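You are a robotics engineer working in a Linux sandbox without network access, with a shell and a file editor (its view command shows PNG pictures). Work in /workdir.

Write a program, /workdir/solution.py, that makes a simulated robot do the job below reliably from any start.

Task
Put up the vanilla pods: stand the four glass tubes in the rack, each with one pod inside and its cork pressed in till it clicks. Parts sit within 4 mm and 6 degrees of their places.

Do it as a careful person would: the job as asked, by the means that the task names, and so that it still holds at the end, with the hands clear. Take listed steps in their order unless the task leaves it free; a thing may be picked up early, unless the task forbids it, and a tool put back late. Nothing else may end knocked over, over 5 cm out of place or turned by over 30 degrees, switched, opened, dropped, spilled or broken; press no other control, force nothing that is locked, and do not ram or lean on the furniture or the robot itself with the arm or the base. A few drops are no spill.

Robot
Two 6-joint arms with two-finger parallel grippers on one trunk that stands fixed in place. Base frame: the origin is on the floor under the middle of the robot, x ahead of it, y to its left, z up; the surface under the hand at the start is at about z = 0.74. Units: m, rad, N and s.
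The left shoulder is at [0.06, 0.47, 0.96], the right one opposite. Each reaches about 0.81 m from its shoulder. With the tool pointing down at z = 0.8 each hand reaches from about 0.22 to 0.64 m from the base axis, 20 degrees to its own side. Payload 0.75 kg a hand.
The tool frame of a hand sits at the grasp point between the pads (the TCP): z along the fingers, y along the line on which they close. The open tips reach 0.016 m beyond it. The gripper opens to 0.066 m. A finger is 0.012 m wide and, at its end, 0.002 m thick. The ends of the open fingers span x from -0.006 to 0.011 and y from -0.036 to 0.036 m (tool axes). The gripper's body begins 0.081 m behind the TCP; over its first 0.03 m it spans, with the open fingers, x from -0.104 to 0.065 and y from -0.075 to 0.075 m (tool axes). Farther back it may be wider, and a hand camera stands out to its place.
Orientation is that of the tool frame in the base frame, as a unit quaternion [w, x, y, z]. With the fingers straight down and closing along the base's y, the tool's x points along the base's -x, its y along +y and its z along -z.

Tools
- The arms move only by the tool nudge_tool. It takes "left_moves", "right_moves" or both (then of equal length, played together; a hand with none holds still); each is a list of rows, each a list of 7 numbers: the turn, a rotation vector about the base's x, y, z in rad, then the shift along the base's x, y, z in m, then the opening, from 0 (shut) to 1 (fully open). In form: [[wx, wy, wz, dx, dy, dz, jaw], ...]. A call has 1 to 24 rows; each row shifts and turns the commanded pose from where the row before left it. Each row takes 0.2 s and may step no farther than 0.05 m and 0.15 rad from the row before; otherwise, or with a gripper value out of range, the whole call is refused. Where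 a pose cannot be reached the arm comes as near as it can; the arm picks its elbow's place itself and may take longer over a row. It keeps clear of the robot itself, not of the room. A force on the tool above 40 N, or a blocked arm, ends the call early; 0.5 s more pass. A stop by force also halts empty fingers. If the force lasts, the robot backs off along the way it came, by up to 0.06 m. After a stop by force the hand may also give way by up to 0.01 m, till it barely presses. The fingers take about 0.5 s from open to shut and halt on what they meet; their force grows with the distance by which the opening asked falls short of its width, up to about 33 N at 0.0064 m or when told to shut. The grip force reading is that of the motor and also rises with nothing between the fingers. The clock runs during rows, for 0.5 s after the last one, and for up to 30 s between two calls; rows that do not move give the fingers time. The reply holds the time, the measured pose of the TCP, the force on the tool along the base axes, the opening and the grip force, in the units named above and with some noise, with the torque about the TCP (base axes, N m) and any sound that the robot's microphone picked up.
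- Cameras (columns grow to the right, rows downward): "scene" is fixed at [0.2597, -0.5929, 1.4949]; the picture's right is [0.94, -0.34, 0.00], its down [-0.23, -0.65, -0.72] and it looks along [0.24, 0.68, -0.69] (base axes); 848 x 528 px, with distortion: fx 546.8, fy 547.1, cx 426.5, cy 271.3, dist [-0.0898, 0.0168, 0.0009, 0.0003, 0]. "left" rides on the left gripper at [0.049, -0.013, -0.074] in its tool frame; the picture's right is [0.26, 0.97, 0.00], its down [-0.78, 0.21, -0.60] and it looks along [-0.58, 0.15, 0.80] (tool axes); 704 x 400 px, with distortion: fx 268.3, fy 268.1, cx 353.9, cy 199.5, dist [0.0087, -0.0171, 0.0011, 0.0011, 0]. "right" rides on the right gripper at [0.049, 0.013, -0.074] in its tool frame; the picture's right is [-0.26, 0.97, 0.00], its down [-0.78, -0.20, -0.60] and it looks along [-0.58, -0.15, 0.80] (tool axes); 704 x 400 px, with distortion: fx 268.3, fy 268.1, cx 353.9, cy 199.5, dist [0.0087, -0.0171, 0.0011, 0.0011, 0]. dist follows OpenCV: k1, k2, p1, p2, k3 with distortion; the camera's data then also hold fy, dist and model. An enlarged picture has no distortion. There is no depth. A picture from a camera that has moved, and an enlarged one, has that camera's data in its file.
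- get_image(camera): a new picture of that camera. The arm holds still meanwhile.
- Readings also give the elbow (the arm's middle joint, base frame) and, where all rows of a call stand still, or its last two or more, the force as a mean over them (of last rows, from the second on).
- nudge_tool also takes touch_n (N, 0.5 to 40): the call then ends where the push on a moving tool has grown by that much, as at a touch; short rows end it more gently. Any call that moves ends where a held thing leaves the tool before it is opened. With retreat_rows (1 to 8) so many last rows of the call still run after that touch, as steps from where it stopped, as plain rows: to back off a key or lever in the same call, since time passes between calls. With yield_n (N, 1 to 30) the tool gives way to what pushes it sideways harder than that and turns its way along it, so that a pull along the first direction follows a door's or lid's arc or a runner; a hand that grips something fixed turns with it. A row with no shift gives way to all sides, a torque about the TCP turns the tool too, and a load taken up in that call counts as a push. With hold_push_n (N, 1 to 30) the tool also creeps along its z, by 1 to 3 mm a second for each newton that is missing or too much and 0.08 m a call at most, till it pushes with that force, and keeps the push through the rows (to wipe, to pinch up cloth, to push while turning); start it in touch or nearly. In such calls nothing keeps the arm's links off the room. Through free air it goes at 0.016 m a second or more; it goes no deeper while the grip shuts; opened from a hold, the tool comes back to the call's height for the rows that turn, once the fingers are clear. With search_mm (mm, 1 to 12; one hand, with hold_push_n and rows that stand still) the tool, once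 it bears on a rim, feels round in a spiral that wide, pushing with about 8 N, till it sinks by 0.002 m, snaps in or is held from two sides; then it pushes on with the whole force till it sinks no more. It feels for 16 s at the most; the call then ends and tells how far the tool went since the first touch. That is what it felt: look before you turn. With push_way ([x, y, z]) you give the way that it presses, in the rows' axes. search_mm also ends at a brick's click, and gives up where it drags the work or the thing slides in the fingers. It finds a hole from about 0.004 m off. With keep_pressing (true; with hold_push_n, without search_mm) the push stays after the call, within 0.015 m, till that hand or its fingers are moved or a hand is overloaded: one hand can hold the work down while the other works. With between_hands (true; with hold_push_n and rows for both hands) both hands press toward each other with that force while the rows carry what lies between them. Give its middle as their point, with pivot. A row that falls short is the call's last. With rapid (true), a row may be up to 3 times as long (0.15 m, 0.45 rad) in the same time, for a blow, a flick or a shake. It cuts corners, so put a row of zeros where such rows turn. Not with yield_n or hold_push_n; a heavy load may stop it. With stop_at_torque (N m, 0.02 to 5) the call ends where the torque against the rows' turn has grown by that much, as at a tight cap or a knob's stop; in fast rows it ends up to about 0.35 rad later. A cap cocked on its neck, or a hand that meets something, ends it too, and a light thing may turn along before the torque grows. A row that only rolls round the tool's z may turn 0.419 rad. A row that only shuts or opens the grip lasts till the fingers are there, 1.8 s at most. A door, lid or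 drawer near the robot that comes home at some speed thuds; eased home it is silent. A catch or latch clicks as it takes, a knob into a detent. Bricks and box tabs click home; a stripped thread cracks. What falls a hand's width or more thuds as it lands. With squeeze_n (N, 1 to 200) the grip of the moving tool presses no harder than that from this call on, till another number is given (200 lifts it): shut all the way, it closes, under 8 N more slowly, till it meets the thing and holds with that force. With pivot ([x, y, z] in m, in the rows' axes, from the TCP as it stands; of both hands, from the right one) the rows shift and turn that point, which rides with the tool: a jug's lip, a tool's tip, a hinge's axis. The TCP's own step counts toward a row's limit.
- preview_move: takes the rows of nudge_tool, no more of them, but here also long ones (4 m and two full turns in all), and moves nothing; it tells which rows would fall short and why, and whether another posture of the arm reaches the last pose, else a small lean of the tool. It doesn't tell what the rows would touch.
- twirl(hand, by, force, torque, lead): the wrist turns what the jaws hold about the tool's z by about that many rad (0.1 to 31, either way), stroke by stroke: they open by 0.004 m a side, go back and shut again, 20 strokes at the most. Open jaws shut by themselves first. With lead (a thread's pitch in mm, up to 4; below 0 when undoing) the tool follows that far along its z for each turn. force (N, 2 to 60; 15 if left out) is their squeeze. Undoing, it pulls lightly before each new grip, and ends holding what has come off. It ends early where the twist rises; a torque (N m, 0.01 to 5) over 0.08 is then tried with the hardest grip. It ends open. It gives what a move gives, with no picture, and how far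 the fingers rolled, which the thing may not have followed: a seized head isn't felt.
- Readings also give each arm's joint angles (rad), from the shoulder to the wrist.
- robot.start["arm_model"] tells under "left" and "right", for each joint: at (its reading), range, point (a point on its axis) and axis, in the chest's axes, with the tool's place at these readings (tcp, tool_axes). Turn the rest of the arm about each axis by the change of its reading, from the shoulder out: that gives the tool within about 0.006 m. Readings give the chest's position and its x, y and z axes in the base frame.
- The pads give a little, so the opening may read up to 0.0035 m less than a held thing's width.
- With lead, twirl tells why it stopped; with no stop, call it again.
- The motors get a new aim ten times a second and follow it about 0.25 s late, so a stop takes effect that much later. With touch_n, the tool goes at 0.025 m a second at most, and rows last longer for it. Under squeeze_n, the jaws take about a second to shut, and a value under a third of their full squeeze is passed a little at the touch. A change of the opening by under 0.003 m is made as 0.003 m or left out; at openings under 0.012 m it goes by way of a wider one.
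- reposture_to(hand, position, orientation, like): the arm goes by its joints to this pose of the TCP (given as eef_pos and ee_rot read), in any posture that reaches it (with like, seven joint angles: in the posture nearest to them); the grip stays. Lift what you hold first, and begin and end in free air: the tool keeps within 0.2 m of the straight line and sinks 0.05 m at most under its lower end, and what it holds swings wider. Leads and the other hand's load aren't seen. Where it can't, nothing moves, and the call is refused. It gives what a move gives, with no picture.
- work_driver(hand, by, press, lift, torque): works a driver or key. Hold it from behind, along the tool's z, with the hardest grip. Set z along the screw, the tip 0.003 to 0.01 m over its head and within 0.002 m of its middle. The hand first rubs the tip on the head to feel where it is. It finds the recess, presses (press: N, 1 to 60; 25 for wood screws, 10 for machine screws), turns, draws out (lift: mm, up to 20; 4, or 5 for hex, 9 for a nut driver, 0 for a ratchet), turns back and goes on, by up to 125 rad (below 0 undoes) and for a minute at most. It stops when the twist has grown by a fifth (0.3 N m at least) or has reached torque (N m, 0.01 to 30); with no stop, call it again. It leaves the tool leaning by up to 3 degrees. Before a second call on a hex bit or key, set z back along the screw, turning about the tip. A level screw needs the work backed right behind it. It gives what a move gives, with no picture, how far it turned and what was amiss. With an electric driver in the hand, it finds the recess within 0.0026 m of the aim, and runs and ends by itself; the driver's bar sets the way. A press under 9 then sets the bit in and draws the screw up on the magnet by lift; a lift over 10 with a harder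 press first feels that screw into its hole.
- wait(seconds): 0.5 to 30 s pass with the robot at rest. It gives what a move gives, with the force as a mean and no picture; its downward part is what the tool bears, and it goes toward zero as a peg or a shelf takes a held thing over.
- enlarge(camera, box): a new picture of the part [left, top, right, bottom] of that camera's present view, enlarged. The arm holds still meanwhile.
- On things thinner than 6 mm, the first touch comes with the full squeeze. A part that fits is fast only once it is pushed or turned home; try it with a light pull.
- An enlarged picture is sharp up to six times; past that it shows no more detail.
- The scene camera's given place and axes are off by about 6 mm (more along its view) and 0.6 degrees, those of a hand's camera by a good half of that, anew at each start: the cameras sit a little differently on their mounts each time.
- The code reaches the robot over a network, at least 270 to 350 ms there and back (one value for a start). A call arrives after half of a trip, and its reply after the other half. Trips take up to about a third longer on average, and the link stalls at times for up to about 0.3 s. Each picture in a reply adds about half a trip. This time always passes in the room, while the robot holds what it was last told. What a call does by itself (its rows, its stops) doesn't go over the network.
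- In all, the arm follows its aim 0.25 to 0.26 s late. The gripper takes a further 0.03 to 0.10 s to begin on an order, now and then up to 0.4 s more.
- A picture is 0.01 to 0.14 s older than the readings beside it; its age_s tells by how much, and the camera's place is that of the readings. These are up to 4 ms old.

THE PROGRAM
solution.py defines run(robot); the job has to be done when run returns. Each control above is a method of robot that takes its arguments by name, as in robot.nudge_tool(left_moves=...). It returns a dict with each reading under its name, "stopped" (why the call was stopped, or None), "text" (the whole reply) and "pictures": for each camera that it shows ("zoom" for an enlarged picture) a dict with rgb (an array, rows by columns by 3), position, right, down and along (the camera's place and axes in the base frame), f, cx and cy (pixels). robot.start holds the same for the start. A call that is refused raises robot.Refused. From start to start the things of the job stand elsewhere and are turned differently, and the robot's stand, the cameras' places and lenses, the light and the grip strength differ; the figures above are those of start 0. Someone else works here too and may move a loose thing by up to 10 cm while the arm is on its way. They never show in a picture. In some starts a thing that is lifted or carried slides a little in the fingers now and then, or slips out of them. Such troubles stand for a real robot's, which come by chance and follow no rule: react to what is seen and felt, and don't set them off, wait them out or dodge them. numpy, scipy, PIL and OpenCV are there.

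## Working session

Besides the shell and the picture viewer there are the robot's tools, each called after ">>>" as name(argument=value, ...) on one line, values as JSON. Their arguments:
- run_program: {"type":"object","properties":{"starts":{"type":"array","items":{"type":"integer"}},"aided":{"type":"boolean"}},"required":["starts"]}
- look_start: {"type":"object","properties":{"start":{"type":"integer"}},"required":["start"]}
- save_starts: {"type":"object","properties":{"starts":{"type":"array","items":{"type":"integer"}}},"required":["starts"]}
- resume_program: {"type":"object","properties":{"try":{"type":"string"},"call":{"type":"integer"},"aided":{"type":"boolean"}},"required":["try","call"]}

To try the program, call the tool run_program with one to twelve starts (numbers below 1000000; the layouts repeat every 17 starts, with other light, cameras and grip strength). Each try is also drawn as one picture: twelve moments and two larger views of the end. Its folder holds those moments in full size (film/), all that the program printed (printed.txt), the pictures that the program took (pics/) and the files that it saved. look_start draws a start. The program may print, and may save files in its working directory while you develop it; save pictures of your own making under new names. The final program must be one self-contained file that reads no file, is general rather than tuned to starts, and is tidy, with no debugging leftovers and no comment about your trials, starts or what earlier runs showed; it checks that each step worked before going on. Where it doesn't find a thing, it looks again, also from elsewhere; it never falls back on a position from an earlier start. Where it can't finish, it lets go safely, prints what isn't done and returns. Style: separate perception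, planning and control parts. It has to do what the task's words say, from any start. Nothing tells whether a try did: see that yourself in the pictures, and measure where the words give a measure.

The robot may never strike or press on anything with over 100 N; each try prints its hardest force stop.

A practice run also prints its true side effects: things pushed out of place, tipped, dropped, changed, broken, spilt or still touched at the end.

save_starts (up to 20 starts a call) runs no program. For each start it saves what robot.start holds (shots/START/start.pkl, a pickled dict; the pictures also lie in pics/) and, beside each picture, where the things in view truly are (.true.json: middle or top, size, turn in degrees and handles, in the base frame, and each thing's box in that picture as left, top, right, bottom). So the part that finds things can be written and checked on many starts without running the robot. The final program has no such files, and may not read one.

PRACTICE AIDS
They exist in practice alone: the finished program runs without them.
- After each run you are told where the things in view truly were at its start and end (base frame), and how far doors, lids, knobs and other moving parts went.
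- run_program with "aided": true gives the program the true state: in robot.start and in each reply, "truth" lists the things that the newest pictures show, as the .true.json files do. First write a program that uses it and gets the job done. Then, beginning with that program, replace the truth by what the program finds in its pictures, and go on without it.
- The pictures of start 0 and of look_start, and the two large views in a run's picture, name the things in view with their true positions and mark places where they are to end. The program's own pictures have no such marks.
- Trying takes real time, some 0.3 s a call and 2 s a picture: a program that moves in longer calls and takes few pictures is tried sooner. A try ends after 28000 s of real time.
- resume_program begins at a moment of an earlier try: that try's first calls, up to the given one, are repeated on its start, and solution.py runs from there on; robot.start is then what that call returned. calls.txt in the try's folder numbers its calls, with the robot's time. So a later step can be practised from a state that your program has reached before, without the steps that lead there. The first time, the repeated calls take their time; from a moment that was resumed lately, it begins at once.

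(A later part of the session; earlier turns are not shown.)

```bash
cd /workdir && cat src/b_parts.py
```

```text
CHANCE_FIT = 0.3  # how well a stroke fits a picture where there is no part
FAINT_FIT, FAIR_FIT, CLEAR_FIT, GOOD_FIT = 0.1, 0.2, 0.3, 0.42  # scores of whole parts
SHEEN = 0.04  # what a gleam on its top takes from the score of a cork


def flanks(heights, radii):
    """Strokes along both sides of a turned body, in the frame whose x axis faces the eye."""
    ends = np.column_stack([np.zeros(len(heights)), np.broadcast_to(radii, len(heights)), heights])
    side = ends[:-1, None] + np.linspace(0.15, 0.85, 3)[:, None] * np.diff(ends, axis=0)[:, None]
    return np.vstack([side, side[:, ::-1] * [1, -1, 1]])


def arcs(height, radius, count, span=np.pi):
    """Strokes round a circle; the middle of the span faces the eye."""
    angles = span * ((2 * np.arange(count)[:, None] + np.linspace(0.3, 1.7, 3)) / count - 1)
    return np.stack([radius * np.cos(angles), radius * np.sin(angles), np.full_like(angles, height)], -1)


class Outline:
    """How a kind of part looks.

    `edges` are pairs of strokes, of three points each, and their weight. `faces` are
    points on its surface with their usual tone, the spread of that tone, and a weight.
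    """

    SLOPES = np.radians(np.arange(-90, 91, 3))

    def __init__(self, kind, edges, faces):
        self.kind = kind
        self.strokes = np.vstack([strokes for strokes, _ in edges])
        self.points = np.vstack([self.strokes.reshape(-1, 3)] + [face[0].reshape(-1, 3) for face in faces])
        counts = [face[0].size // 3 for face in faces]
        self.tones, self.spreads, face_weights = (np.repeat([face[k] for face in faces], counts, 0) for k in (1, 2, 3))
        edge_weights = np.concatenate([np.full(len(strokes), weight) for strokes, weight in edges])
        self.weights = np.array([self.weights_from(slope, edge_weights, face_weights) for slope in self.SLOPES])

    def weights_from(self, slope, edge_weights, face_weights):
        """Weights for an eye at a slope: nothing for what the part hides, less for strokes that coincide."""
        if self.kind != "cork":
            return np.r_[edge_weights, face_weights]
        rays = self.points[:, None] + np.outer(np.arange(0.002, 0.03, 0.001), [np.cos(slope), 0, np.sin(slope)])
        body = [cylinder(np.eye(4), *size) for size in ((0.0134, 0.0004, 0.0115), (0.012, 0, 0.0128),
                                                        (0.0084, -0.0105, 0), (0.007, -0.0128, 0))]
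        edge_free, face_free = np.split(gap(rays, body).min(1) > 0, [3 * len(self.strokes)])
        flat = self.strokes @ np.array([[0, 1, 0], [-np.sin(slope), 0, np.cos(slope)]]).T
        way = flat[:, 2] - flat[:, 0]
        lengths = edge_weights * edge_free.reshape(-1, 3).all(1) * np.linalg.norm(way, axis=1) / 0.006
        apart = (flat[:, None, 1] - flat[:, 1]) @ [1, 1j] / (unit(way) @ [1, 1j] + 1e-9)[:, None]
        same = np.exp(-(apart.real / 0.004) ** 2 - (apart.imag / 0.002) ** 2) * (unit(way) @ unit(way).T) ** 2
        return np.r_[lengths / np.maximum(same @ lengths / (lengths + 1e-9), 1), face_weights * face_free]

    def project(self, view, poses):
        """Pixels and depths of the points for each pose, and the weights of what the view shows."""
        eye = np.einsum("nji,nj->ni", poses[:, :3, :3], view.pose[:3, 3] - poses[:, :3, 3])
        heading, slope = np.arctan2(eye[:, 1], eye[:, 0]), np.arcsin(unit(eye)[:, 2])
        points = carry(poses @ turn(2, heading), self.points)
        if self.kind == "pod":
            points += poses[:, None, :3, 1] * pod_bow(self.points[:, 2])[:, None]
        pixels, depth = view.project(points)
        edges, faces = np.split(view.shows(pixels, depth), [3 * len(self.strokes)], 1)
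        shown = np.hstack([edges.reshape(len(poses), -1, 3).all(2), faces])
        return pixels, depth, shown * self.weights[np.rint(np.degrees(slope) / 3 + 30).astype(int)]

    def evidence(self, view, poses, reach):
        """For each pose, how well each stroke and face point fits the view, from 0 to 1, and their weights."""
        pixels, depth, weights = self.project(view, poses)
        blur = reach * view.focal / max(np.median(depth[0]), 0.05)
        strokes, faces = np.split(pixels, [3 * len(self.strokes)], 1)
        strokes = strokes.reshape(len(poses), -1, 3, 2)
        x, y = np.moveaxis(unit(strokes[:, :, 2] - strokes[:, :, 0]), -1, 0)
        found = edges_at(view, strokes, blur).mean(2)
        return np.hstack([1.6 * (found[..., 0] * (y * y - x * x) - found[..., 1] * 2 * x * y),
                          likeness(tones_at(view, faces, blur), self.tones, self.spreads)]), weights


def likeness(tones, usual, spread):
    return np.exp(-0.5 * (((tones - usual) / spread) ** 2).sum(-1))


LABEL_TONE = (5.0, 0.06, 0.33), (0.55, 0.09, 0.18)
POD_TONE = (3.97, 0.46, 0.43), (0.35, 0.19, 0.23)
HEAD_TONE = (4.45, 0.59, 0.85), (0.55, 0.19, 0.27)
PLUG_TONE = (4.55, 0.45, 0.84), (0.6, 0.15, 0.22)
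REDDISH = (4.4, 0.9, 0.9), (2.0, 0.4, 1.0)


@functools.cache
def outline(kind):
    if kind == "tube":
        half, label, glass = LENGTH[kind] / 2, 0.0123, 0.011
        return Outline(kind, [(flanks(np.linspace(-half, LABEL[0], 6), glass), 0.8),
                              (flanks([LABEL[1], half], glass), 0.8), (flanks(LABEL, label), 2.5),
                              (arcs(LABEL[0], label, 3, 1.3), 1.0), (arcs(LABEL[1], label, 3, 1.3), 1.0),
                              (arcs(-half, glass, 6), 0.4), (arcs(half, glass, 6), 0.4)],
                       [(np.vstack([arcs(z, label, 2, 1.0) for z in np.linspace(*LABEL, 7)[1::2]]), *LABEL_TONE, 0.3)])
    if kind == "pod":
        heights = np.linspace(-0.5, 0.5, 13) * LENGTH[kind]
        tips = np.array([[[0, y, z] for y in (-0.0007, 0, 0.0007)] for z in heights[[0, -1]]])
        return Outline(kind, [(flanks(heights, np.interp(heights, *POD_PROFILE)), 1.0), (tips, 1.5)],
                       [(np.linspace(-0.065, 0.065, 18)[:, None] * UP, *POD_TONE, 0.5)])
    return Outline(kind, [(flanks([0.0005, 0.0115], 0.014), 1.0), (flanks([-0.0105, -0.0005], 0.009), 1.0),
                          (arcs(0.013, 0.0126, 10), 0.7), (arcs(0.0115, 0.014, 10), 1.0),
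                          (arcs(0.0, 0.014, 10), 1.0), (arcs(-0.013, 0.0076, 6), 1.0),
                          (arcs(-0.0005, 0.009, 6), 0.7)],
                   [(np.vstack([arcs(0.013, 0.009, 3), arcs(0.013, 0.004, 1), arcs(0.0, 0.0118, 3),
                                arcs(0.006, 0.014, 2, 1.2)]), *HEAD_TONE, 0.4),
                    (np.vstack([arcs(-0.013, 0.0045, 2), arcs(-0.007, 0.009, 1, 1.2)]), *PLUG_TONE, 0.4)])


MID_TONE = np.float32([4.05, 0.0, 0.0])
MAP_STEP = np.float32(1 / 80)


def part_maps(view, blur):
    """The picture's tones and edges, blurred by about so many pixels and packed into bytes.

    An edge is the doubled angle of its normal, as a vector that is the longer the clearer the edge is.
    """
    level = max(0, round(2 * np.log2(blur / 0.8)))
    if level not in view.maps:
        blur = 0.8 * 2 ** (level / 2)
        image = cv2.GaussianBlur(view.tones(), (0, 0), blur)
        dx, dy = (cv2.Sobel(image, -1, *order, scale=blur / 8) for order in ((1, 0), (0, 1)))
        xx, yy, xy = (cv2.transform(product, np.array([[0.65, 1.2, 0.5]])) for product in (dx * dx, dy * dy, dx * dy))
        scale = 0.65 * (xx + yy) + 1.3 * cv2.GaussianBlur(xx + yy, (0, 0), 2.5 * blur) + 0.03 ** 2
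        maps = image - MID_TONE, np.dstack([(xx - yy) / scale, 2 * xy / scale])
        view.maps[level] = [np.clip(each / MAP_STEP + 128.5, 0, 255).astype(np.uint8) for each in maps]
    return view.maps[level]


def tones_at(view, pixels, blur=1.0):
    return (view.lookup(part_maps(view, blur)[0], pixels) - np.float32(128)) * MAP_STEP + MID_TONE


def edges_at(view, pixels, blur):
    return (view.lookup(part_maps(view, blur)[1], pixels) - np.float32(128)) * MAP_STEP


def scoring(views, kind, reach, prior=lambda poses: 0):
    """A function that tells the evidence for a part at each of some poses; edges count within the reach."""
    def score(poses):
        values = np.zeros(len(poses))
        for view, chunk in itertools.product(views, np.array_split(np.arange(len(poses)), len(poses) // 2000 + 1)):
            fits, weights = outline(kind).evidence(view, poses[chunk], reach)
            values[chunk] += ((fits - CHANCE_FIT) * weights).sum(1)
        return values + prior(poses)
    return score


def rated(views, kind, pose):
    """The part with a score from 0 to 1, which is high where enough is shown and edges and colours fit all round."""
    model = outline(kind)
    fits, weights = (np.vstack(column) for column in zip(*[model.evidence(view, pose[None], 0.0007) for view in views]))

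    def mean_fit(columns, least=0.0):
        shown = weights[:, columns]
        return (np.maximum(np.sqrt(np.clip(fits[:, columns], 0, 1)), least) * shown).sum() / (shown.sum() + 0.5)

    edges = mean_fit(np.s_[:len(model.strokes)])
    # Gleam may spoil the tone of a tube's small label; very clear edges make up for that.
    colours = mean_fit(np.s_[len(model.strokes):], 2.5 * (edges - 0.6) * (kind == "tube"))
    share = weights.sum(1).max() / model.weights.sum(1).mean()
    return Part(kind, pose, float(edges ** 2 * colours ** 0.7 * min(1.0, 0.4 + share)))


def improve(score, pose, spread):
    """The pose near the given one with the best score; the spread is along and about its own axes."""
    return pose @ twist(climb(lambda rows: score(pose @ twist(rows)), np.zeros(6), spread, 5, 100)[0])


def leading_poses(score, poses, kind, count):
    """The best poses that differ clearly from each other."""
    values, ends = score(poses), carry(poses, spine(kind, 2))
    chosen = []
    for _ in range(count):
        chosen.append(values.argmax())
        values[np.linalg.norm(ends - ends[chosen[-1]], axis=-1).max(-1) < 0.009] = -np.inf
    return poses[chosen]


def fit_part(views, kind, starts, prior):
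    """The pose that fits best, from any of the starts."""
    fits = []
    for pose in starts:
        for reach, spread in ((0.001, 0.002), (0.0006, 0.0007)):
            score = scoring(views, kind, reach, prior)
            if kind == "pod":
                pose = leading_poses(score, pose @ turn(2, SPINS[::4]), kind, 1)[0]
            pose = improve(score, pose, [spread] * 3 + [1.5 * spread / LENGTH[kind]] * 2 + [0.3 * (kind == "pod")])
        fits.append(pose)
    return leading_poses(score, np.array(fits), kind, 1)[0]


def doubt(misses, spread):
    """Cost of misses that are mostly within the spread, but now and then far beyond it."""
    return 1.5 * np.log1p((misses / spread) ** 2).reshape(len(misses), -1).sum(1)


def resting(kind, fixtures):
    """Prior of a loose part: it rests on the table or on a fixture, lying or on an end."""
    supports = [TABLE_TOP] + [solid for name, place in fixtures.items()
                              for solid in fixture_solids(name, place, bare=True)]
    rings = carry(flat_pose(*fixtures["pod board"]), RINGS)
    ring_solids = fixture_solids("pod board", fixtures["pod board"])[-len(RINGS):]
    rims = np.vstack([radius * circle(12) + height * UP
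                      for height, radius in ((0.013, 0.0126), (0.011, 0.014), (0.0, 0.014), (-0.013, 0.0076))])

    def cork(poses):
        off_ring = np.linalg.norm(poses[:, None, :2, 3] - rings[:, :2], axis=-1).min(1)
        in_its_wall = np.clip(np.minimum(off_ring - 0.003, 0.02 - off_ring) / 0.003, 0, 1)
        tilt = np.degrees(np.arccos(np.clip(poses[:, 2, 2], -1, 1)))
        steady = np.exp(-((tilt[:, None] - CORK_TILTS) / 6) ** 2) @ [3.5, 2, 2, 3.5] - 2
        on_flat, on_ring = (gap(carry(poses, rims), solids).min(1) - 0.0005 for solids in (supports, ring_solids))
        return np.maximum(steady - 5 * in_its_wall - doubt(on_flat, 0.002),
                          -2 - doubt(np.minimum(on_flat, on_ring), 0.002))

    def rod(poses):
        gaps = gap(carry(poses, spine(kind, 20)), supports)
        afloat = gaps.reshape(-1, 2, 10).min(2) - (RADIUS[kind] if kind == "tube" else max(POD_PROFILE[1]))
        lying = doubt(afloat, 0.0015) + 0.5 * doubt(poses[:, 2, 2], 0.04)
        standing = doubt(np.column_stack([gaps.min(1), 0.1 * poses[:, :2, 2]]), 0.0015)
        return -np.minimum(lying, standing if kind == "tube" else np.inf)

    return cork if kind == "cork" else rod


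def colour_spots(views, kind, area):
    """Points of the area (corners) where a kind's colour stands out, each with the view that shows it best."""
    xs, ys = (np.arange(area[:, k].min(), area[:, k].max(), 0.002) for k in (0, 1))
    points = box_points(xs, ys, [TABLE + 0.026]).reshape(len(xs), len(ys), 3)
    tone, blur = {"tube": (LABEL_TONE, 2.5), "pod": (POD_TONE, 1.5), "cork": (REDDISH, 3.5)}[kind]
    blobs, central = [], []
    for view in views:
        pixels, depth = view.project(points)
        like = likeness(tones_at(view, pixels), *tone) * view.shows(pixels, depth)
        blobs.append(cv2.GaussianBlur(like, (0, 0), blur) - cv2.GaussianBlur(like, (0, 0), 3 * blur))
        central.append(np.maximum(0.6 - np.abs(pixels / view.size - 0.5).max(-1), 0))
    best, best_view = np.max(blobs, 0), np.argmax(np.multiply(blobs, central), 0)
    peaks = np.argwhere((best > 0.04) & (best == cv2.dilate(best, np.ones((11, 11)))))
    peaks = peaks[np.argsort(-best[tuple(peaks.T)])][:50]
    return [(points[i, j], views[best_view[i, j]]) for i, j in peaks]


def board_poses(kind, fixtures):
    """Poses in which a tube lies on its rests or a cork stands on the pod board; colour tells little there."""
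    if kind == "tube":
        x, y, heading = grid(np.arange(-0.015, 0.016, 0.005), np.arange(-0.1, 0.1, 0.003),
                             np.radians([-3, 0, 3, 177, 180, 183]))
        poses = flat_pose(*fixtures["tube board"]) @ flat_pose(x, y, heading) @ turn(1, np.pi / 2)
        return shift((TABLE + 0.027) * UP) @ poses
    x, y, tilt = grid(*[np.arange(-half, half, 0.004) for half in BOARD_HALF["pod board"]], [0, np.pi])
    return shift(RINGS[0, 2] * UP) @ flat_pose(*fixtures["pod board"]) @ flat_pose(x, y, 0) @ turn(1, tilt)


def empty_rings(view, place):
    """Points along the lines of sight into those rings of the pod board whose dark hole is seen."""
    middles = carry(flat_pose(*place), RINGS)
    pixels, depth = view.project(middles[:, None] + np.vstack([0.004 * circle(8), 0.0115 * circle(8)]))
    hole, rim = np.split(tones_at(view, pixels)[..., 0], 2, 1)
    empty = view.shows(pixels, depth).all(1) & (np.median(rim, 1) - np.median(hole, 1) > 0.4)
    rays = unit(view.pose[:3, 3] - middles[empty])
    return (middles[empty] + np.arange(-0.03, 0.04, 0.004)[:, None, None] * rays).reshape(-1, 3)


def covers(part, points):
    """Whether a part is a cork with some of the points well inside it."""
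    return part.kind == "cork" and (gap(points, part_solids(part.kind, part.pose)) < -0.003).any()


def cork_poses(middles):
    """Corks turned every way, at each of the points."""
    tilt, heading = np.radians([(tilt, heading) for tilt in (0, 30, 64, 90, 120, 150, 180)
                                for heading in range(0, 360, 15 if tilt % 180 else 360)]).T
    return (shift(middles)[:, None] @ turn(2, heading) @ turn(1, tilt)).reshape(-1, 4, 4)


def spot_poses(kind, spot, eye):
    """Poses that a part may have whose colour shows to the eye at the spot."""
    around = np.arange(-0.008, 0.009, 0.004)
    if kind == "cork":
        return cork_poses(spot + box_points(around, around, [-0.006]))
    near = np.array([-0.0035, 0.0, 0.0035])
    heights, asides = (np.mean(LABEL) + near, near) if kind == "tube" else (np.arange(-0.05, 0.051, 0.01), [0.0])
    heading, height, aside = grid(np.radians(np.arange(0, 360, 4)), heights, asides)
    lying = shift(spot) @ turn(2, heading) @ turn(1, np.pi / 2) @ shift(np.column_stack([0 * aside, aside, -height]))
    if kind == "pod":
        return lying
    label = spot + (eye - spot) * (TABLE + LENGTH[kind] / 2 + np.mean(LABEL) - spot[2]) / (eye[2] - spot[2])
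    return np.vstack([lying, shift(label + box_points(1.5 * around, 1.5 * around, [-np.mean(LABEL)]))])


def look_alikes(kind, pose, eye, prior):
    """The likelier ones of the poses that look much the same from the eye: nearer or farther, and pitched."""
    ray = unit(pose[:3, 3] - eye)
    depth, pitch = grid(np.arange(-0.06, 0.031, 0.002), [0.0] if kind == "cork" else np.radians(np.arange(-36, 37, 3)))
    poses = twist(np.outer(pitch, np.r_[0, 0, 0, unit(np.cross(ray, pose[:3, 2]))])) @ pose
    poses[:, :3, 3] = pose[:3, 3] + np.outer(depth, ray)
    return (poses[np.argsort(-prior(poses))[:120], None] @ shift(0.15 * spine(kind, 7))).reshape(-1, 4, 4)


def fit_loose(views, kind, pose, fixtures):
    """The loose part near a pose, whichever way round it lies."""
    views, prior = views_of(views, pose), resting(kind, fixtures)
    if kind == "cork":
        poses = cork_poses(pose[:3, 3] + box_points(*[(-0.004, 0.0, 0.004)] * 3))
        others = leading_poses(scoring(views, kind, 0.0013, prior), poses, kind, 5)
    else:
        others = [pose @ turn(0, np.pi)]
    part = rated(views, kind, fit_part(views, kind, [pose, *others], prior))
    on_rack = carry(part.pose, spine(kind, 2))[:, 2].min() > RACK_TOP - 0.005
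    if on_rack or prior(part.pose[None])[0] < (-3.5 if kind == "cork" else -9):
        part.score *= 0.6
    return part


def rough_parts(views, kind, fixtures, area):
    """Parts that may be in the area, the likeliest first, each with the view that it was guessed from."""
    rough = []
    for spot, view in colour_spots(views, kind, area):
        poses = spot_poses(kind, spot, view.pose[:3, 3])
        values = scoring([view], kind, 0.0016)(poses)
        rough.append((Part(kind, poses[values.argmax()], values.max()), view))
    poses = board_poses(kind, fixtures)
    poses = poses[within(poses[:, :3, 3], area)]
    if kind != "pod" and len(poses):
        for pose in leading_poses(scoring(views, kind, 0.0016), poses, kind, min(14, len(poses) // 150 + 1)):
            values = [scoring([view], kind, 0.0016)(pose[None])[0] for view in views]
            rough.append((Part(kind, pose, max(values)), views[np.argmax(values)]))
    return sorted(rough, key=lambda entry: -entry[0].score)


def find_loose(views, kind, fixtures, area, guesses=(), tries=10):
    """Loose parts of a kind in the area, the clearest first; `guesses` are poses where they may be."""
    prior, eye = resting(kind, fixtures), views[0].pose[:3, 3]
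    vacant = np.vstack([empty_rings(view, fixtures["pod board"]) for view in views])
    fits = [fit_loose(views, kind, pose, fixtures) for pose in guesses]
    for rough, view in rough_parts(views, kind, fixtures, area):
        settled = any(part.score > GOOD_FIT and overlap(rough, part, view.pose[:3, 3]) for part in fits)
        if len(fits) < tries and not settled and not covers(rough, vacant):
            spread = [0.0015, 0.0015, 0.005 if kind == "pod" else 0.002] + [0.004 / LENGTH[kind]] * 2 + [0.5]
            pose = improve(scoring([view], kind, 0.001), rough.pose, spread)
            poses = look_alikes(kind, pose, view.pose[:3, 3], prior)
            values = scoring(views_of(views, rough.pose), kind, 0.001, prior)(poses)
            fits.append(fit_loose(views, kind, poses[values.argmax()], fixtures))
    found = []
    for part in sorted(fits, key=lambda part: -part.score):
        least = 0.5 if covers(part, vacant) else FAIR_FIT
        if part.score > least and not any(overlap(part, other, eye) for other in found):
            found.append(part)
    return [part for part in found if within(part.pose[:3, 3], WORK_AREA)]


def weigh_doubts(parts, world, eye):
    """The parts, the likeliest first; those that were of no use before lose some of their score."""
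    for part, doubted in itertools.product(parts, world.doubted):
        if part.kind == doubted.kind and overlap(part, doubted, eye):
            part.score *= 0.6
    return sorted(parts, key=lambda part: -part.score)


def views_of(views, pose):
    """The views that hold the place of a pose."""
    margins = [np.abs(view.project(pose[None, :3, 3])[0][0] / view.size - 0.5).max() for view in views]
    return [view for view, margin in zip(views, margins) if margin <= max(0.5, min(margins))]


def parallax(views, area):
    """Sine of the widest angle, seen from above, at which two of the views look at an area."""
    ways = [unit(area.mean(0)[:2] - view.pose[:2, 3]) for view in views]
    return max((abs(np.linalg.det(pair)) for pair in itertools.combinations(ways, 2)), default=0.0)


def overlap(a, b, eye):
    """Whether two parts of a kind are in truth one: they share their room, or one covers the other to the eye."""
    ours, theirs = (carry(part.pose, spine(part.kind, 21)) for part in (a, b))
    apart = np.linalg.norm(ours[:, None] - theirs, axis=-1).min(1)
    aside = np.linalg.norm(np.cross(ours[:, None] - eye, unit(theirs - eye)), axis=-1).min(1)
    return (apart < 0.005 + RADIUS[a.kind]).mean() > 0.25 or (aside < 0.008).mean() > 0.6


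def refit_loose(views, part, fixtures, enough):
    """A loose part as seen anew near where it was, or None."""
    parts = find_loose(views, part.kind, fixtures, surround(part, 0.03), [part.pose], 6)
    enough -= SHEEN * (part.kind == "cork")
    return next((each for each in parts if each.score > enough and distance(each.pose, part.pose) < 0.03), None)


def refit_held(views, held, tool):
    """A held part as it truly sits in the fingers, where it may have slid and turned; or None."""
    kind, centre = held.kind, FINGERTIP - 0.008 * UP
    gripped, play = carry(inverse(held.pose), centre[None])[0, 2] * UP, 0.002 / LENGTH[kind]

    def prior(poses):
        in_hand = inverse(tool) @ poses
        slid = carry(in_hand, gripped[None])[:, 0] - carry(held.pose, gripped[None])
        turned = np.linalg.norm(in_hand[:, :3, 2] - held.pose[:3, 2], axis=1)
        return -doubt(np.column_stack([slid / 0.004, in_hand[:, 1, 2] / play, turned / (1.5 * play)]), 1)

    angles = np.arange(-180, 180, 12) if kind == "cork" else np.arange(-70, 71, 2.5)
    angle, along, across, aside = grid(np.radians(angles), np.linspace(-0.15, 0.15, 11) * max(LENGTH[kind], 0.06),
                                       np.arange(-0.015, 0.016, 0.003), [-0.003, 0, 0.003])
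    poses = tool @ shift(centre) @ turn(1, angle) @ shift(-centre) @ held.pose
    poses[:, :3, 3] += (along[:, None] * poses[:, :3, 2] + aside[:, None] * tool[:3, 1]
                        + across[:, None] * np.cross(tool[:3, 1], poses[:, :3, 2]))
    starts = [tool @ held.pose, *leading_poses(scoring(views, kind, 0.0013, prior), poses, kind, 3)]
    part = rated(views, kind, fit_part(views, kind, starts, prior))
    return Part(kind, inverse(tool) @ part.pose, part.score) if part.score > FAIR_FIT else None


def fit_seated(views, kind, seat):
    """A tube or cork that stands upright at its seat or a little beside it."""
    def prior(poses):
        return -0.5 * (((poses[:, :3, 3] - seat[:3, 3]) / [0.003, 0.003, 0.002]) ** 2).sum(1)

    place, views = np.zeros(3), views_of(views, seat @ shift(np.mean(LABEL) * (kind == "tube") * UP))
    for reach, spread in ((0.0016, 0.003), (0.001, 0.0012), (0.0006, 0.0006)):
        score = scoring(views, kind, reach, prior)
        place = climb(lambda rows: score(shift(rows) @ seat), place, [spread] * 3, 3, 80)[0]
    return rated(views, kind, shift(place) @ seat)


def register(view, world, kind, hole):
    """Correct a view's pose by what a part of the kind is put into. Returns whether that worked."""
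    if kind == "tube":
        return register_on_rack(view, world.fixtures["rack"])
    view.hide_behind(rack_block(world))
    return register_on_tube(view, world.seat("tube", hole))


def register_on_tube(view, seat):
    """Shift a view's pose so that it shows a standing tube right at its seat. Returns whether that worked."""
    tube = fit_seated([view], "tube", seat)
    view.pose = seat @ inverse(tube.pose) @ view.pose
    return tube.score > 0.12


def pod_shadow(view, seat):
    """How much darker than beside it the darkest line down a standing tube is; None if too little is shown."""
    way = view.pose[:3, 3] - seat[:3, 3]
    across = unit(np.cross(UP, way))
    low, high = grid(*[np.arange(-0.008, 0.0081, 0.001)] * 2)
    share = np.linspace(0, 1, 16)
    aside = (np.outer(low, 1 - share) + np.outer(high, share))[..., None] + [-0.005, -0.0012, 0.0012, 0.005]
    heights = RACK_TOP + 0.008 + 0.066 * share - seat[2, 3]
    pixels, depth = view.project(seat[:3, 3] + aside[..., None] * across + heights[:, None, None] * UP)
    shown = view.shows(pixels, depth).all((0, 2))
    if shown.sum() < 10 or abs(unit(way)[2]) > 0.8:
        return None
    light = tones_at(view, pixels[:, shown], 0.0006 * view.focal / depth.mean())[..., 0]
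    darker = np.minimum(light[..., 0], light[..., 3]) - np.maximum(light[..., 1], light[..., 2])
    return float(np.median(darker, 1).max())


def find_contents(views, world, hole):
    """What a hole holds. Less evidence is asked for what is known to be there."""
    known = world.filled[hole]
    tube, cork = (fit_seated(views, kind, world.seat(kind, hole)) for kind in ("tube", "cork"))
    if tube.score < (0.05 if "tube" in known else 0.15):
        return set()
    shadows = [shadow for shadow in (pod_shadow(view, tube.pose) for view in views) if shadow is not None]
    has_pod = max(shadows) > (0.12 if "pod" in known else 0.2) if shadows else "pod" in known
    has_cork = cork.score > (0.12 if "cork" in known else 0.3)
    return {"tube"} | ({"pod"} if has_pod else set()) | ({"cork"} | known & {"click"} if has_cork else set())


def hide_behind_rack(views, world):
    for view in views:
        view.hide_behind(rack_block(world))
    return views


def mask_views(views, world):
    """Note in the views what the rack, its tubes and the leaflet hide, and the dark sides of the boards."""
    tubes = [block(world.seat("tube", hole), (-0.013, -0.013, -0.08), (0.013, 0.013, 0.098))
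             for hole, kinds in enumerate(world.filled) if kinds]
    for view, solid in itertools.product(views, [rack_block(world), *LEAFLET, *tubes]):
        view.hide_behind(solid)
    for view, (name, place) in itertools.product(views, world.fixtures.items()):
        a, b = np.add(BOARD_HALF.get(name, RACK_FOOT_HALF), 0.001)
        view.hide_behind(block(flat_pose(*place), (-a, -b, TABLE - 0.003), (a, b, BOARD_TOP + 0.004)), -0.05, True)
    return views


def update_world(world, views, held_kinds):
    """Find what is in each hole, and as many loose parts as are neither there nor held."""
    hide_behind_rack(views, world)
    world.filled = [find_contents(views, world, hole) for hole in range(len(HOLES))]
    mask_views(views, world)
    known, world.loose = world.loose, []
    for kind in KINDS:
        count = sum(kind not in kinds for kinds in world.filled) - held_kinds.count(kind)
        guesses = [part.pose for part in known if part.kind == kind]
        if count > 0:
            parts = find_loose(views, kind, world.fixtures, WORK_AREA, guesses)
            world.loose += weigh_doubts(parts, world, views[0].pose[:3, 3])[:count]
```

```bash
cd /workdir && sed -n 1,300p src/c_plan.py
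```

```text
# =============================================================================
# Planning: clearance, paths, grasps, viewpoints, the way of the rack
# =============================================================================

def block(pose, low, high):
    """A solid: inverse pose of its middle, half sizes, and whether it is round."""
    low, high = np.array(low, float), np.array(high, float)
    return inverse(pose @ shift((low + high) / 2)), (high - low) / 2, False


def cylinder(pose, radius, low, high):
    return inverse(pose @ shift((low + high) / 2 * UP)), np.array([radius, (high - low) / 2]), True


def part_solids(kind, pose):
    half = LENGTH[kind] / 2
    if kind == "cork":
        return [cylinder(pose, RADIUS[kind], 0, half), cylinder(pose, PLUG_RADIUS, -half, 0)]
    return [cylinder(pose, RADIUS[kind], -half, half)]


def fixture_solids(name, place, bare=False):
    """The solids of a fixture; `bare` leaves out the lips of its rests and its rings."""
    pose = flat_pose(*place)
    if name == "rack":
        return [block(pose, (-a, -b, 0), (a, b, top))
                for (a, b), top in ((RACK_FOOT_HALF, BOARD_TOP), (RACK_BLOCK_HALF, RACK_TOP))]
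    a, b = BOARD_HALF[name]
    solids = [block(pose, (-a, -b, 0), (a, b, BOARD_TOP))]
    if name == "tube board":
        return solids + [block(pose, (x - 0.005, -0.11, TABLE), (x + 0.005, 0.11, TABLE + (0.015 if bare else 0.024)))
                         for x in (-0.054, 0.054)]
    solids += [block(pose, (x - 0.004, -0.09, TABLE), (x + 0.004, 0.09, TABLE + (0.021 if bare else 0.027)))
               for x in (0.0, 0.07)]
    return solids + [cylinder(pose @ shift(ring), 0.0135, -0.022, 0) for ring in RINGS if not bare]


def rack_block(world):
    a, b = RACK_BLOCK_HALF
    return block(flat_pose(*world.fixtures["rack"]), (-a, -b, TABLE), (a, b, RACK_TOP))


def arm_solids(arm, q, opening):
    tool, bones = arm.tool(q), arm.bones(q)
    solids = [block(tool, piece.min(0), piece.max(0)) for piece in hand_pieces(opening)[2:]]
    for side, (near, far) in itertools.product((-1, 1), ((0.016, -0.005), (-0.005, -0.03), (-0.03, -0.078))):
        corners = np.vstack([finger_slice(side, opening, z) for z in (near, far)])
        solids.append(block(tool, corners.min(0), corners.max(0)))
    return solids + [cylinder(axis_pose(a, b - a), 0.045, -0.045, np.linalg.norm(b - a) + 0.035)
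                     for a, b in zip(bones, bones[1:])]


TABLE_TOP = block(np.eye(4), (-2, -2, -1), (2, 2, TABLE))
LEAFLET = [block(np.eye(4), (0.73, -0.2, -1), (2, 0.32, 0.79)), block(np.eye(4), (0.765, -0.2, -1), (2, 0.4, 1.03))]
ROOM = [TABLE_TOP, *LEAFLET,
        block(np.eye(4), (-2, -2, -1), (0.20, 2, 0.835)),  # the robot's stand, and the arms' bases on it
        *(cylinder(shift(Arm(name).shoulder), 0.06, -0.15, 0.04) for name in SIDES),
        block(np.eye(4), (0.85, -2, -1), (2, 2, 3)),       # window
        block(np.eye(4), (-2, 0.66, -1), (2, 2, 3))]       # wall


def world_solids(world, without=()):
    """The room, the fixtures and the parts, but for the parts and fixture names left out."""
    solids = list(ROOM)
    for name, place in world.fixtures.items():
        if name not in without:
            solids += fixture_solids(name, place)
    for part in world.loose:
        if part not in without:
            solids += part_solids(part.kind, part.pose)
    for hole, kinds in enumerate(world.filled):
        for kind in kinds & {"tube", "cork"}:
            solids += part_solids(kind, world.seat(kind, hole))
    return solids


def gap(points, solids):
    """Signed distance from each point to the nearest solid."""
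    flat = points.reshape(-1, 3).astype(np.float32).T
    nearest = np.full(flat.shape[1], 1.0, np.float32)
    for pose, half, is_round in solids:
        local = np.abs(pose[:3, :3].astype(np.float32) @ flat + pose[:3, 3:].astype(np.float32))
        if is_round:
            local = np.stack([np.sqrt(local[0] ** 2 + local[1] ** 2), local[2]])
        local -= half[:, None].astype(np.float32)
        outside = np.sqrt((np.maximum(local, 0) ** 2).sum(0))
        np.minimum(nearest, outside + np.minimum(local.max(0), 0), out=nearest)
    return nearest.reshape(points.shape[:-1])


def clearance(arm, q, opening, solids, held=None):
    """Least room left round the arm in each posture; far from the fingertips more is asked for."""
    points = np.vstack(hand_pieces(opening))
    padding = np.clip(-0.1 * points[:, 2], 0, 0.008)
    bulk = points[:, 2] < -0.07
    tool, bones = arm.tool(q), arm.bones(q)
    hand = carry(tool, points)
    room = (gap(hand, solids) - padding).min(-1)
    share = np.linspace(0, 1, 8)[:, None]
    forearm = bones[..., 1:2, :] * (1 - share) + bones[..., 2:, :] * share
    room = np.minimum(room, gap(forearm, solids).min(-1) - 0.045)
    own = np.linalg.norm(hand[..., bulk, None, :] - forearm[..., None, 2:6, :], axis=-1).min((-1, -2))
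    room = np.where(own < 0.05, np.minimum(room, own - 0.05), room)
    if held is not None:
        half, radius = LENGTH[held.kind] / 2, RADIUS[held.kind]
        core = spine(held.kind, 12) * (1 - radius / half)
        room = np.minimum(room, gap(carry(tool @ held.pose, core), solids).min(-1) - radius)
    return room


def joint_line(a, b, step=0.05):
    return np.linspace(a, b, int(np.abs(b - a).max() / step) + 2)


def tool_line(arm, start, goal, step=0.005):
    """Postures that take the tool straight from one pose to another."""
    spin = turn_between(start, goal)
    count = int(max(distance(start, goal) / step, np.linalg.norm(spin) / 0.06)) + 2
    share = np.linspace(0, 1, count)[:, None]
    poses = twist(share * np.r_[0, 0, 0, spin]) @ start
    poses[:, :3, 3] = start[:3, 3] + share * (goal[:3, 3] - start[:3, 3])
    return arm.solve(poses)


def folded(yaw):
    """The posture with the hand drawn up in front of the shoulder."""
    return np.r_[yaw, np.radians([-45, 132, 0, 72, 0])]


def plan_path(arm, start, goal, opening, solids, held, random):
    """Corner postures of a free path, or None. It keeps 3 cm off things except near its ends."""
    ends = np.array([start, goal])
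    end_room = clearance(arm, ends, opening, solids, held)
    end_points = arm.tool(ends)[:, :3, 3]

    def is_free(a, b):
        line = joint_line(a, b)
        away = np.linalg.norm(arm.tool(line)[:, None, :3, 3] - end_points, axis=-1)
        needed = np.minimum(0.03, (end_room - 0.003 + 0.15 * away).min(-1))
        return all((clearance(arm, line[k::4], opening, solids, held) >= needed[k::4]).all()
                   for k in (2, 0, 1, 3) if k < len(line))

    if is_free(start, goal):
        return [goal]
    between = start + random.choice([0, 0, 0.3, 0.5, 0.7, 1, 1], (400, 1)) * (goal - start)
    offsets = random.normal(0, 0.05, (400, 3)) + random.uniform(0.02, 0.2, (400, 1)) * UP
    vias = np.vstack([arm.solve(shift(offsets) @ arm.tool(between)),
                      between + random.normal(0, 0.3, (400, 6))])
    vias = vias[joint_margin(vias) > 0]
    vias = vias[clearance(arm, vias, opening, solids, held) > 0.035]
    weights = np.array([3, 3, 2, 1, 1, 0.5])
    length = sum(np.linalg.norm((vias - end) * weights, axis=1) for end in ends)
    from_start, to_goal = [], []
    for via in [*vias[np.argsort(length)][:120], folded(start[0]), folded(goal[0]), folded(0)]:
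        first, second = is_free(start, via), is_free(via, goal)
        if first and second:
            return [via, goal]
        pairs = [(via, b) for b in to_goal[:3]] if first else [(a, via) for a in from_start[:3] if second]
        for a, b in pairs:
            if is_free(a, b):
                return [a, b, goal]
        from_start += [via] * first
        to_goal += [via] * second
    return None


@dataclass(frozen=True)
class Handling:
    """How a kind of part is taken and put in place."""
    heights: tuple     # places along its axis where it may be gripped, the best first
    angles: tuple      # degrees between the fingers and the part's downward direction
    best_angle: float
    depth: float       # how far beyond the TCP its axis is held
    leeway: float      # least gap between the fingertips and what it lies on
    opening: float     # of the fingers, to take it
    squeeze: float
    release: float     # height of its middle when it is let go; None: with the fingers at the mouth
    entry: float       # height of its middle when it is about to enter


HANDLING = {
    "tube": Handling((0.02, 0.03, 0.005), tuple(range(65, 120, 5)), 90, 0.005, 0.003, 0.042, 20,
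                     SEAT["tube"], RACK_TOP + LENGTH["tube"] / 2),
    "pod": Handling((0.05, 0.018, -0.005), tuple(range(50, 131, 5)), 80, 0.007, 0.0005, 0.024, 8,
                    None, MOUTH + LENGTH["pod"] / 2),
    "cork": Handling((0.0065,), tuple(range(0, 175, 6)), 20, 0.007, 0.003, 0.041, 30,
                     MOUTH, MOUTH + LENGTH["cork"] / 2)}
HOVER = 0.015     # gap under a part that waits above its place
STANDOFF = 0.06   # from where the open hand goes straight to a part
POD_CANT = 0.024  # by which a pod leans when it is let go


def lifted(tools, height):
    return shift(np.multiply.outer(height, UP)) @ tools


def withdrawn(tools, length=STANDOFF):
    """Tool poses drawn straight back along the fingers."""
    return tools @ shift(-length * UP)


def poised(tools, length=STANDOFF):
    """Tool poses on the way to picks, which leads down halfway between the fingers and the vertical."""
    return tools @ shift(length * unit(tools[..., 2, :3] * [1, 0, 1] - UP))


def station_cost(arm, stages):
    """Cost of each of some ways to do a step; infinite where it cannot be done.

    A stage is (tool poses, opening, solids, held part, room wanted).
    """
    postures = [arm.solve(tools) for tools, *_ in stages]
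    cost = np.zeros(postures[0].shape[:-1])
    for q in postures:
        margin = joint_margin(q)
        jump = np.abs(q - postures[0]).max(-1)
        cost = np.maximum(cost, np.where((margin > 0) & (jump < 1.2), np.exp(-np.abs(margin) / 0.15), np.inf))
    for q, (tools, opening, solids, held, wanted) in zip(postures, stages):
        live = np.isfinite(cost)
        if live.any():
            carried = held and Part(held.kind, np.broadcast_to(held.pose, tools.shape)[live])
            room = clearance(arm, q[live], opening, solids, carried)
            cost[live] += np.where(room > 0, 2 * np.maximum(0, 1 - room / wanted) ** 2, np.inf)
    return cost


def pick_cost(arm, tools, kind, solids):
    stages = ((tools, 0.006), (poised(tools, 0.02), 0.006), (poised(tools), 0.015), (lifted(tools, STANDOFF), 0.015))
    return station_cost(arm, [(poses, HANDLING[kind].opening, solids, None, room) for poses, room in stages])


def raised(tools, kind, floor):
    """Picks that are raised off the floor under a part, as far as still gives a hold; and what that costs."""
    handling = HANDLING[kind]
    spread, shut = (carry(tools, FINGERTIP + box_points([-0.005, 0.005], [-half, half], [0]))[..., 2].min(-1)
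                    for half in (handling.opening / 2 + 0.002, 0.0))
    axis = np.maximum(carry(tools, np.array([[PAD_X, 0, handling.depth]]))[..., 0, 2], floor + 0.003)
    lift = np.maximum(np.minimum(floor + handling.leeway - spread, axis - shut - 0.002), 0)
    return lifted(tools, lift), (lift / 0.008) ** 2


def floor_under(part, world):
    """Height of what a part rests on: the table, a board or, for a cork, a ring that must not be gripped with it."""
    levels = np.array([TABLE, BOARD_TOP] + [RINGS[0, 2] - 0.001] * (part.kind == "cork"))
    probes = part.pose[:3, 3] * [1, 1, 0] + np.outer(levels - 0.002, UP)
    return levels[gap(probes, world_solids(World(world.fixtures))) < 0].max()


def release_height(kind, in_hand):
    """Height of a part's middle when it is let go in its place."""
    if HANDLING[kind].release is not None:
        return np.full(in_hand.shape[:-2], HANDLING[kind].release)
    tips = carry(inverse(in_hand), finger_slice(1, 0, 0.016))
    roots = carry(inverse(in_hand), finger_slice(1, 0, -0.022))
    return MOUTH + 0.006 - np.minimum(tips[..., 2], roots[..., 2]).min(-1)


def rise(held, gap):
    """How far a held part is above where it is let go, when there is a gap between it and its hole."""
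    return HANDLING[held.kind].entry + gap - release_height(held.kind, held.pose)


def place_poses(world, kind, hole, in_hand, spin):
    """Tool poses that hold a part where it is let go, turned about the vertical by the spins."""
    x, y, _ = world.seat(kind, hole)[:3, 3]
    return lifted(flat_pose(x, y, spin), release_height(kind, in_hand)) @ inverse(in_hand)


def canted(tool, pod):
    """The tool pose with a pod's foot swung away from its bow; it tips toward the bow and so rests more centred."""
    top = pod.pose @ shift(LENGTH["pod"] / 2 * UP)
    return tool @ top @ turn(0, -POD_CANT) @ inverse(top)


def place_cost(arm, tools, held, solids):
    width = 2 * RADIUS[held.kind]
    leaving = [(withdrawn(tools, length), width + 0.012, solids, None, room)
               for length, room in ((0, 0.008), (0.025, 0.008), (STANDOFF, 0.015))]
    cost = station_cost(arm, leaving + [(lifted(tools, rise(held, HOVER)), width, solids, held, 0.012)])
    entered = rise(held, 0) / LENGTH[held.kind]
    return np.where(entered > 0.125, cost + (np.maximum(0.24 - entered, 0) / 0.05) ** 2, np.inf)


def grips_at(kind, heights, angles):
    """Grips across a part's axis, as tool poses in its frame, with the index of the height and the angle of each."""
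    rank, angle, flip = grid(range(len(heights)), angles, (0, np.pi))
    return (shift(np.outer(heights, UP)[rank]) @ turn(1, np.pi - np.radians(angle)) @ turn(2, flip)
            @ shift([-PAD_X, 0, -HANDLING[kind].depth])), rank, angle


def grips_for(kind):
    """The grips with which a part can be put in place, and what each one costs."""
    handling = HANDLING[kind]
    grips, rank, angle = grips_at(kind, handling.heights, handling.angles)
    return grips, 0.5 * rank + ((angle - handling.best_angle) / (25 if kind == "tube" else 70)) ** 2


def rated_picks(arm, world, part, tools):
```

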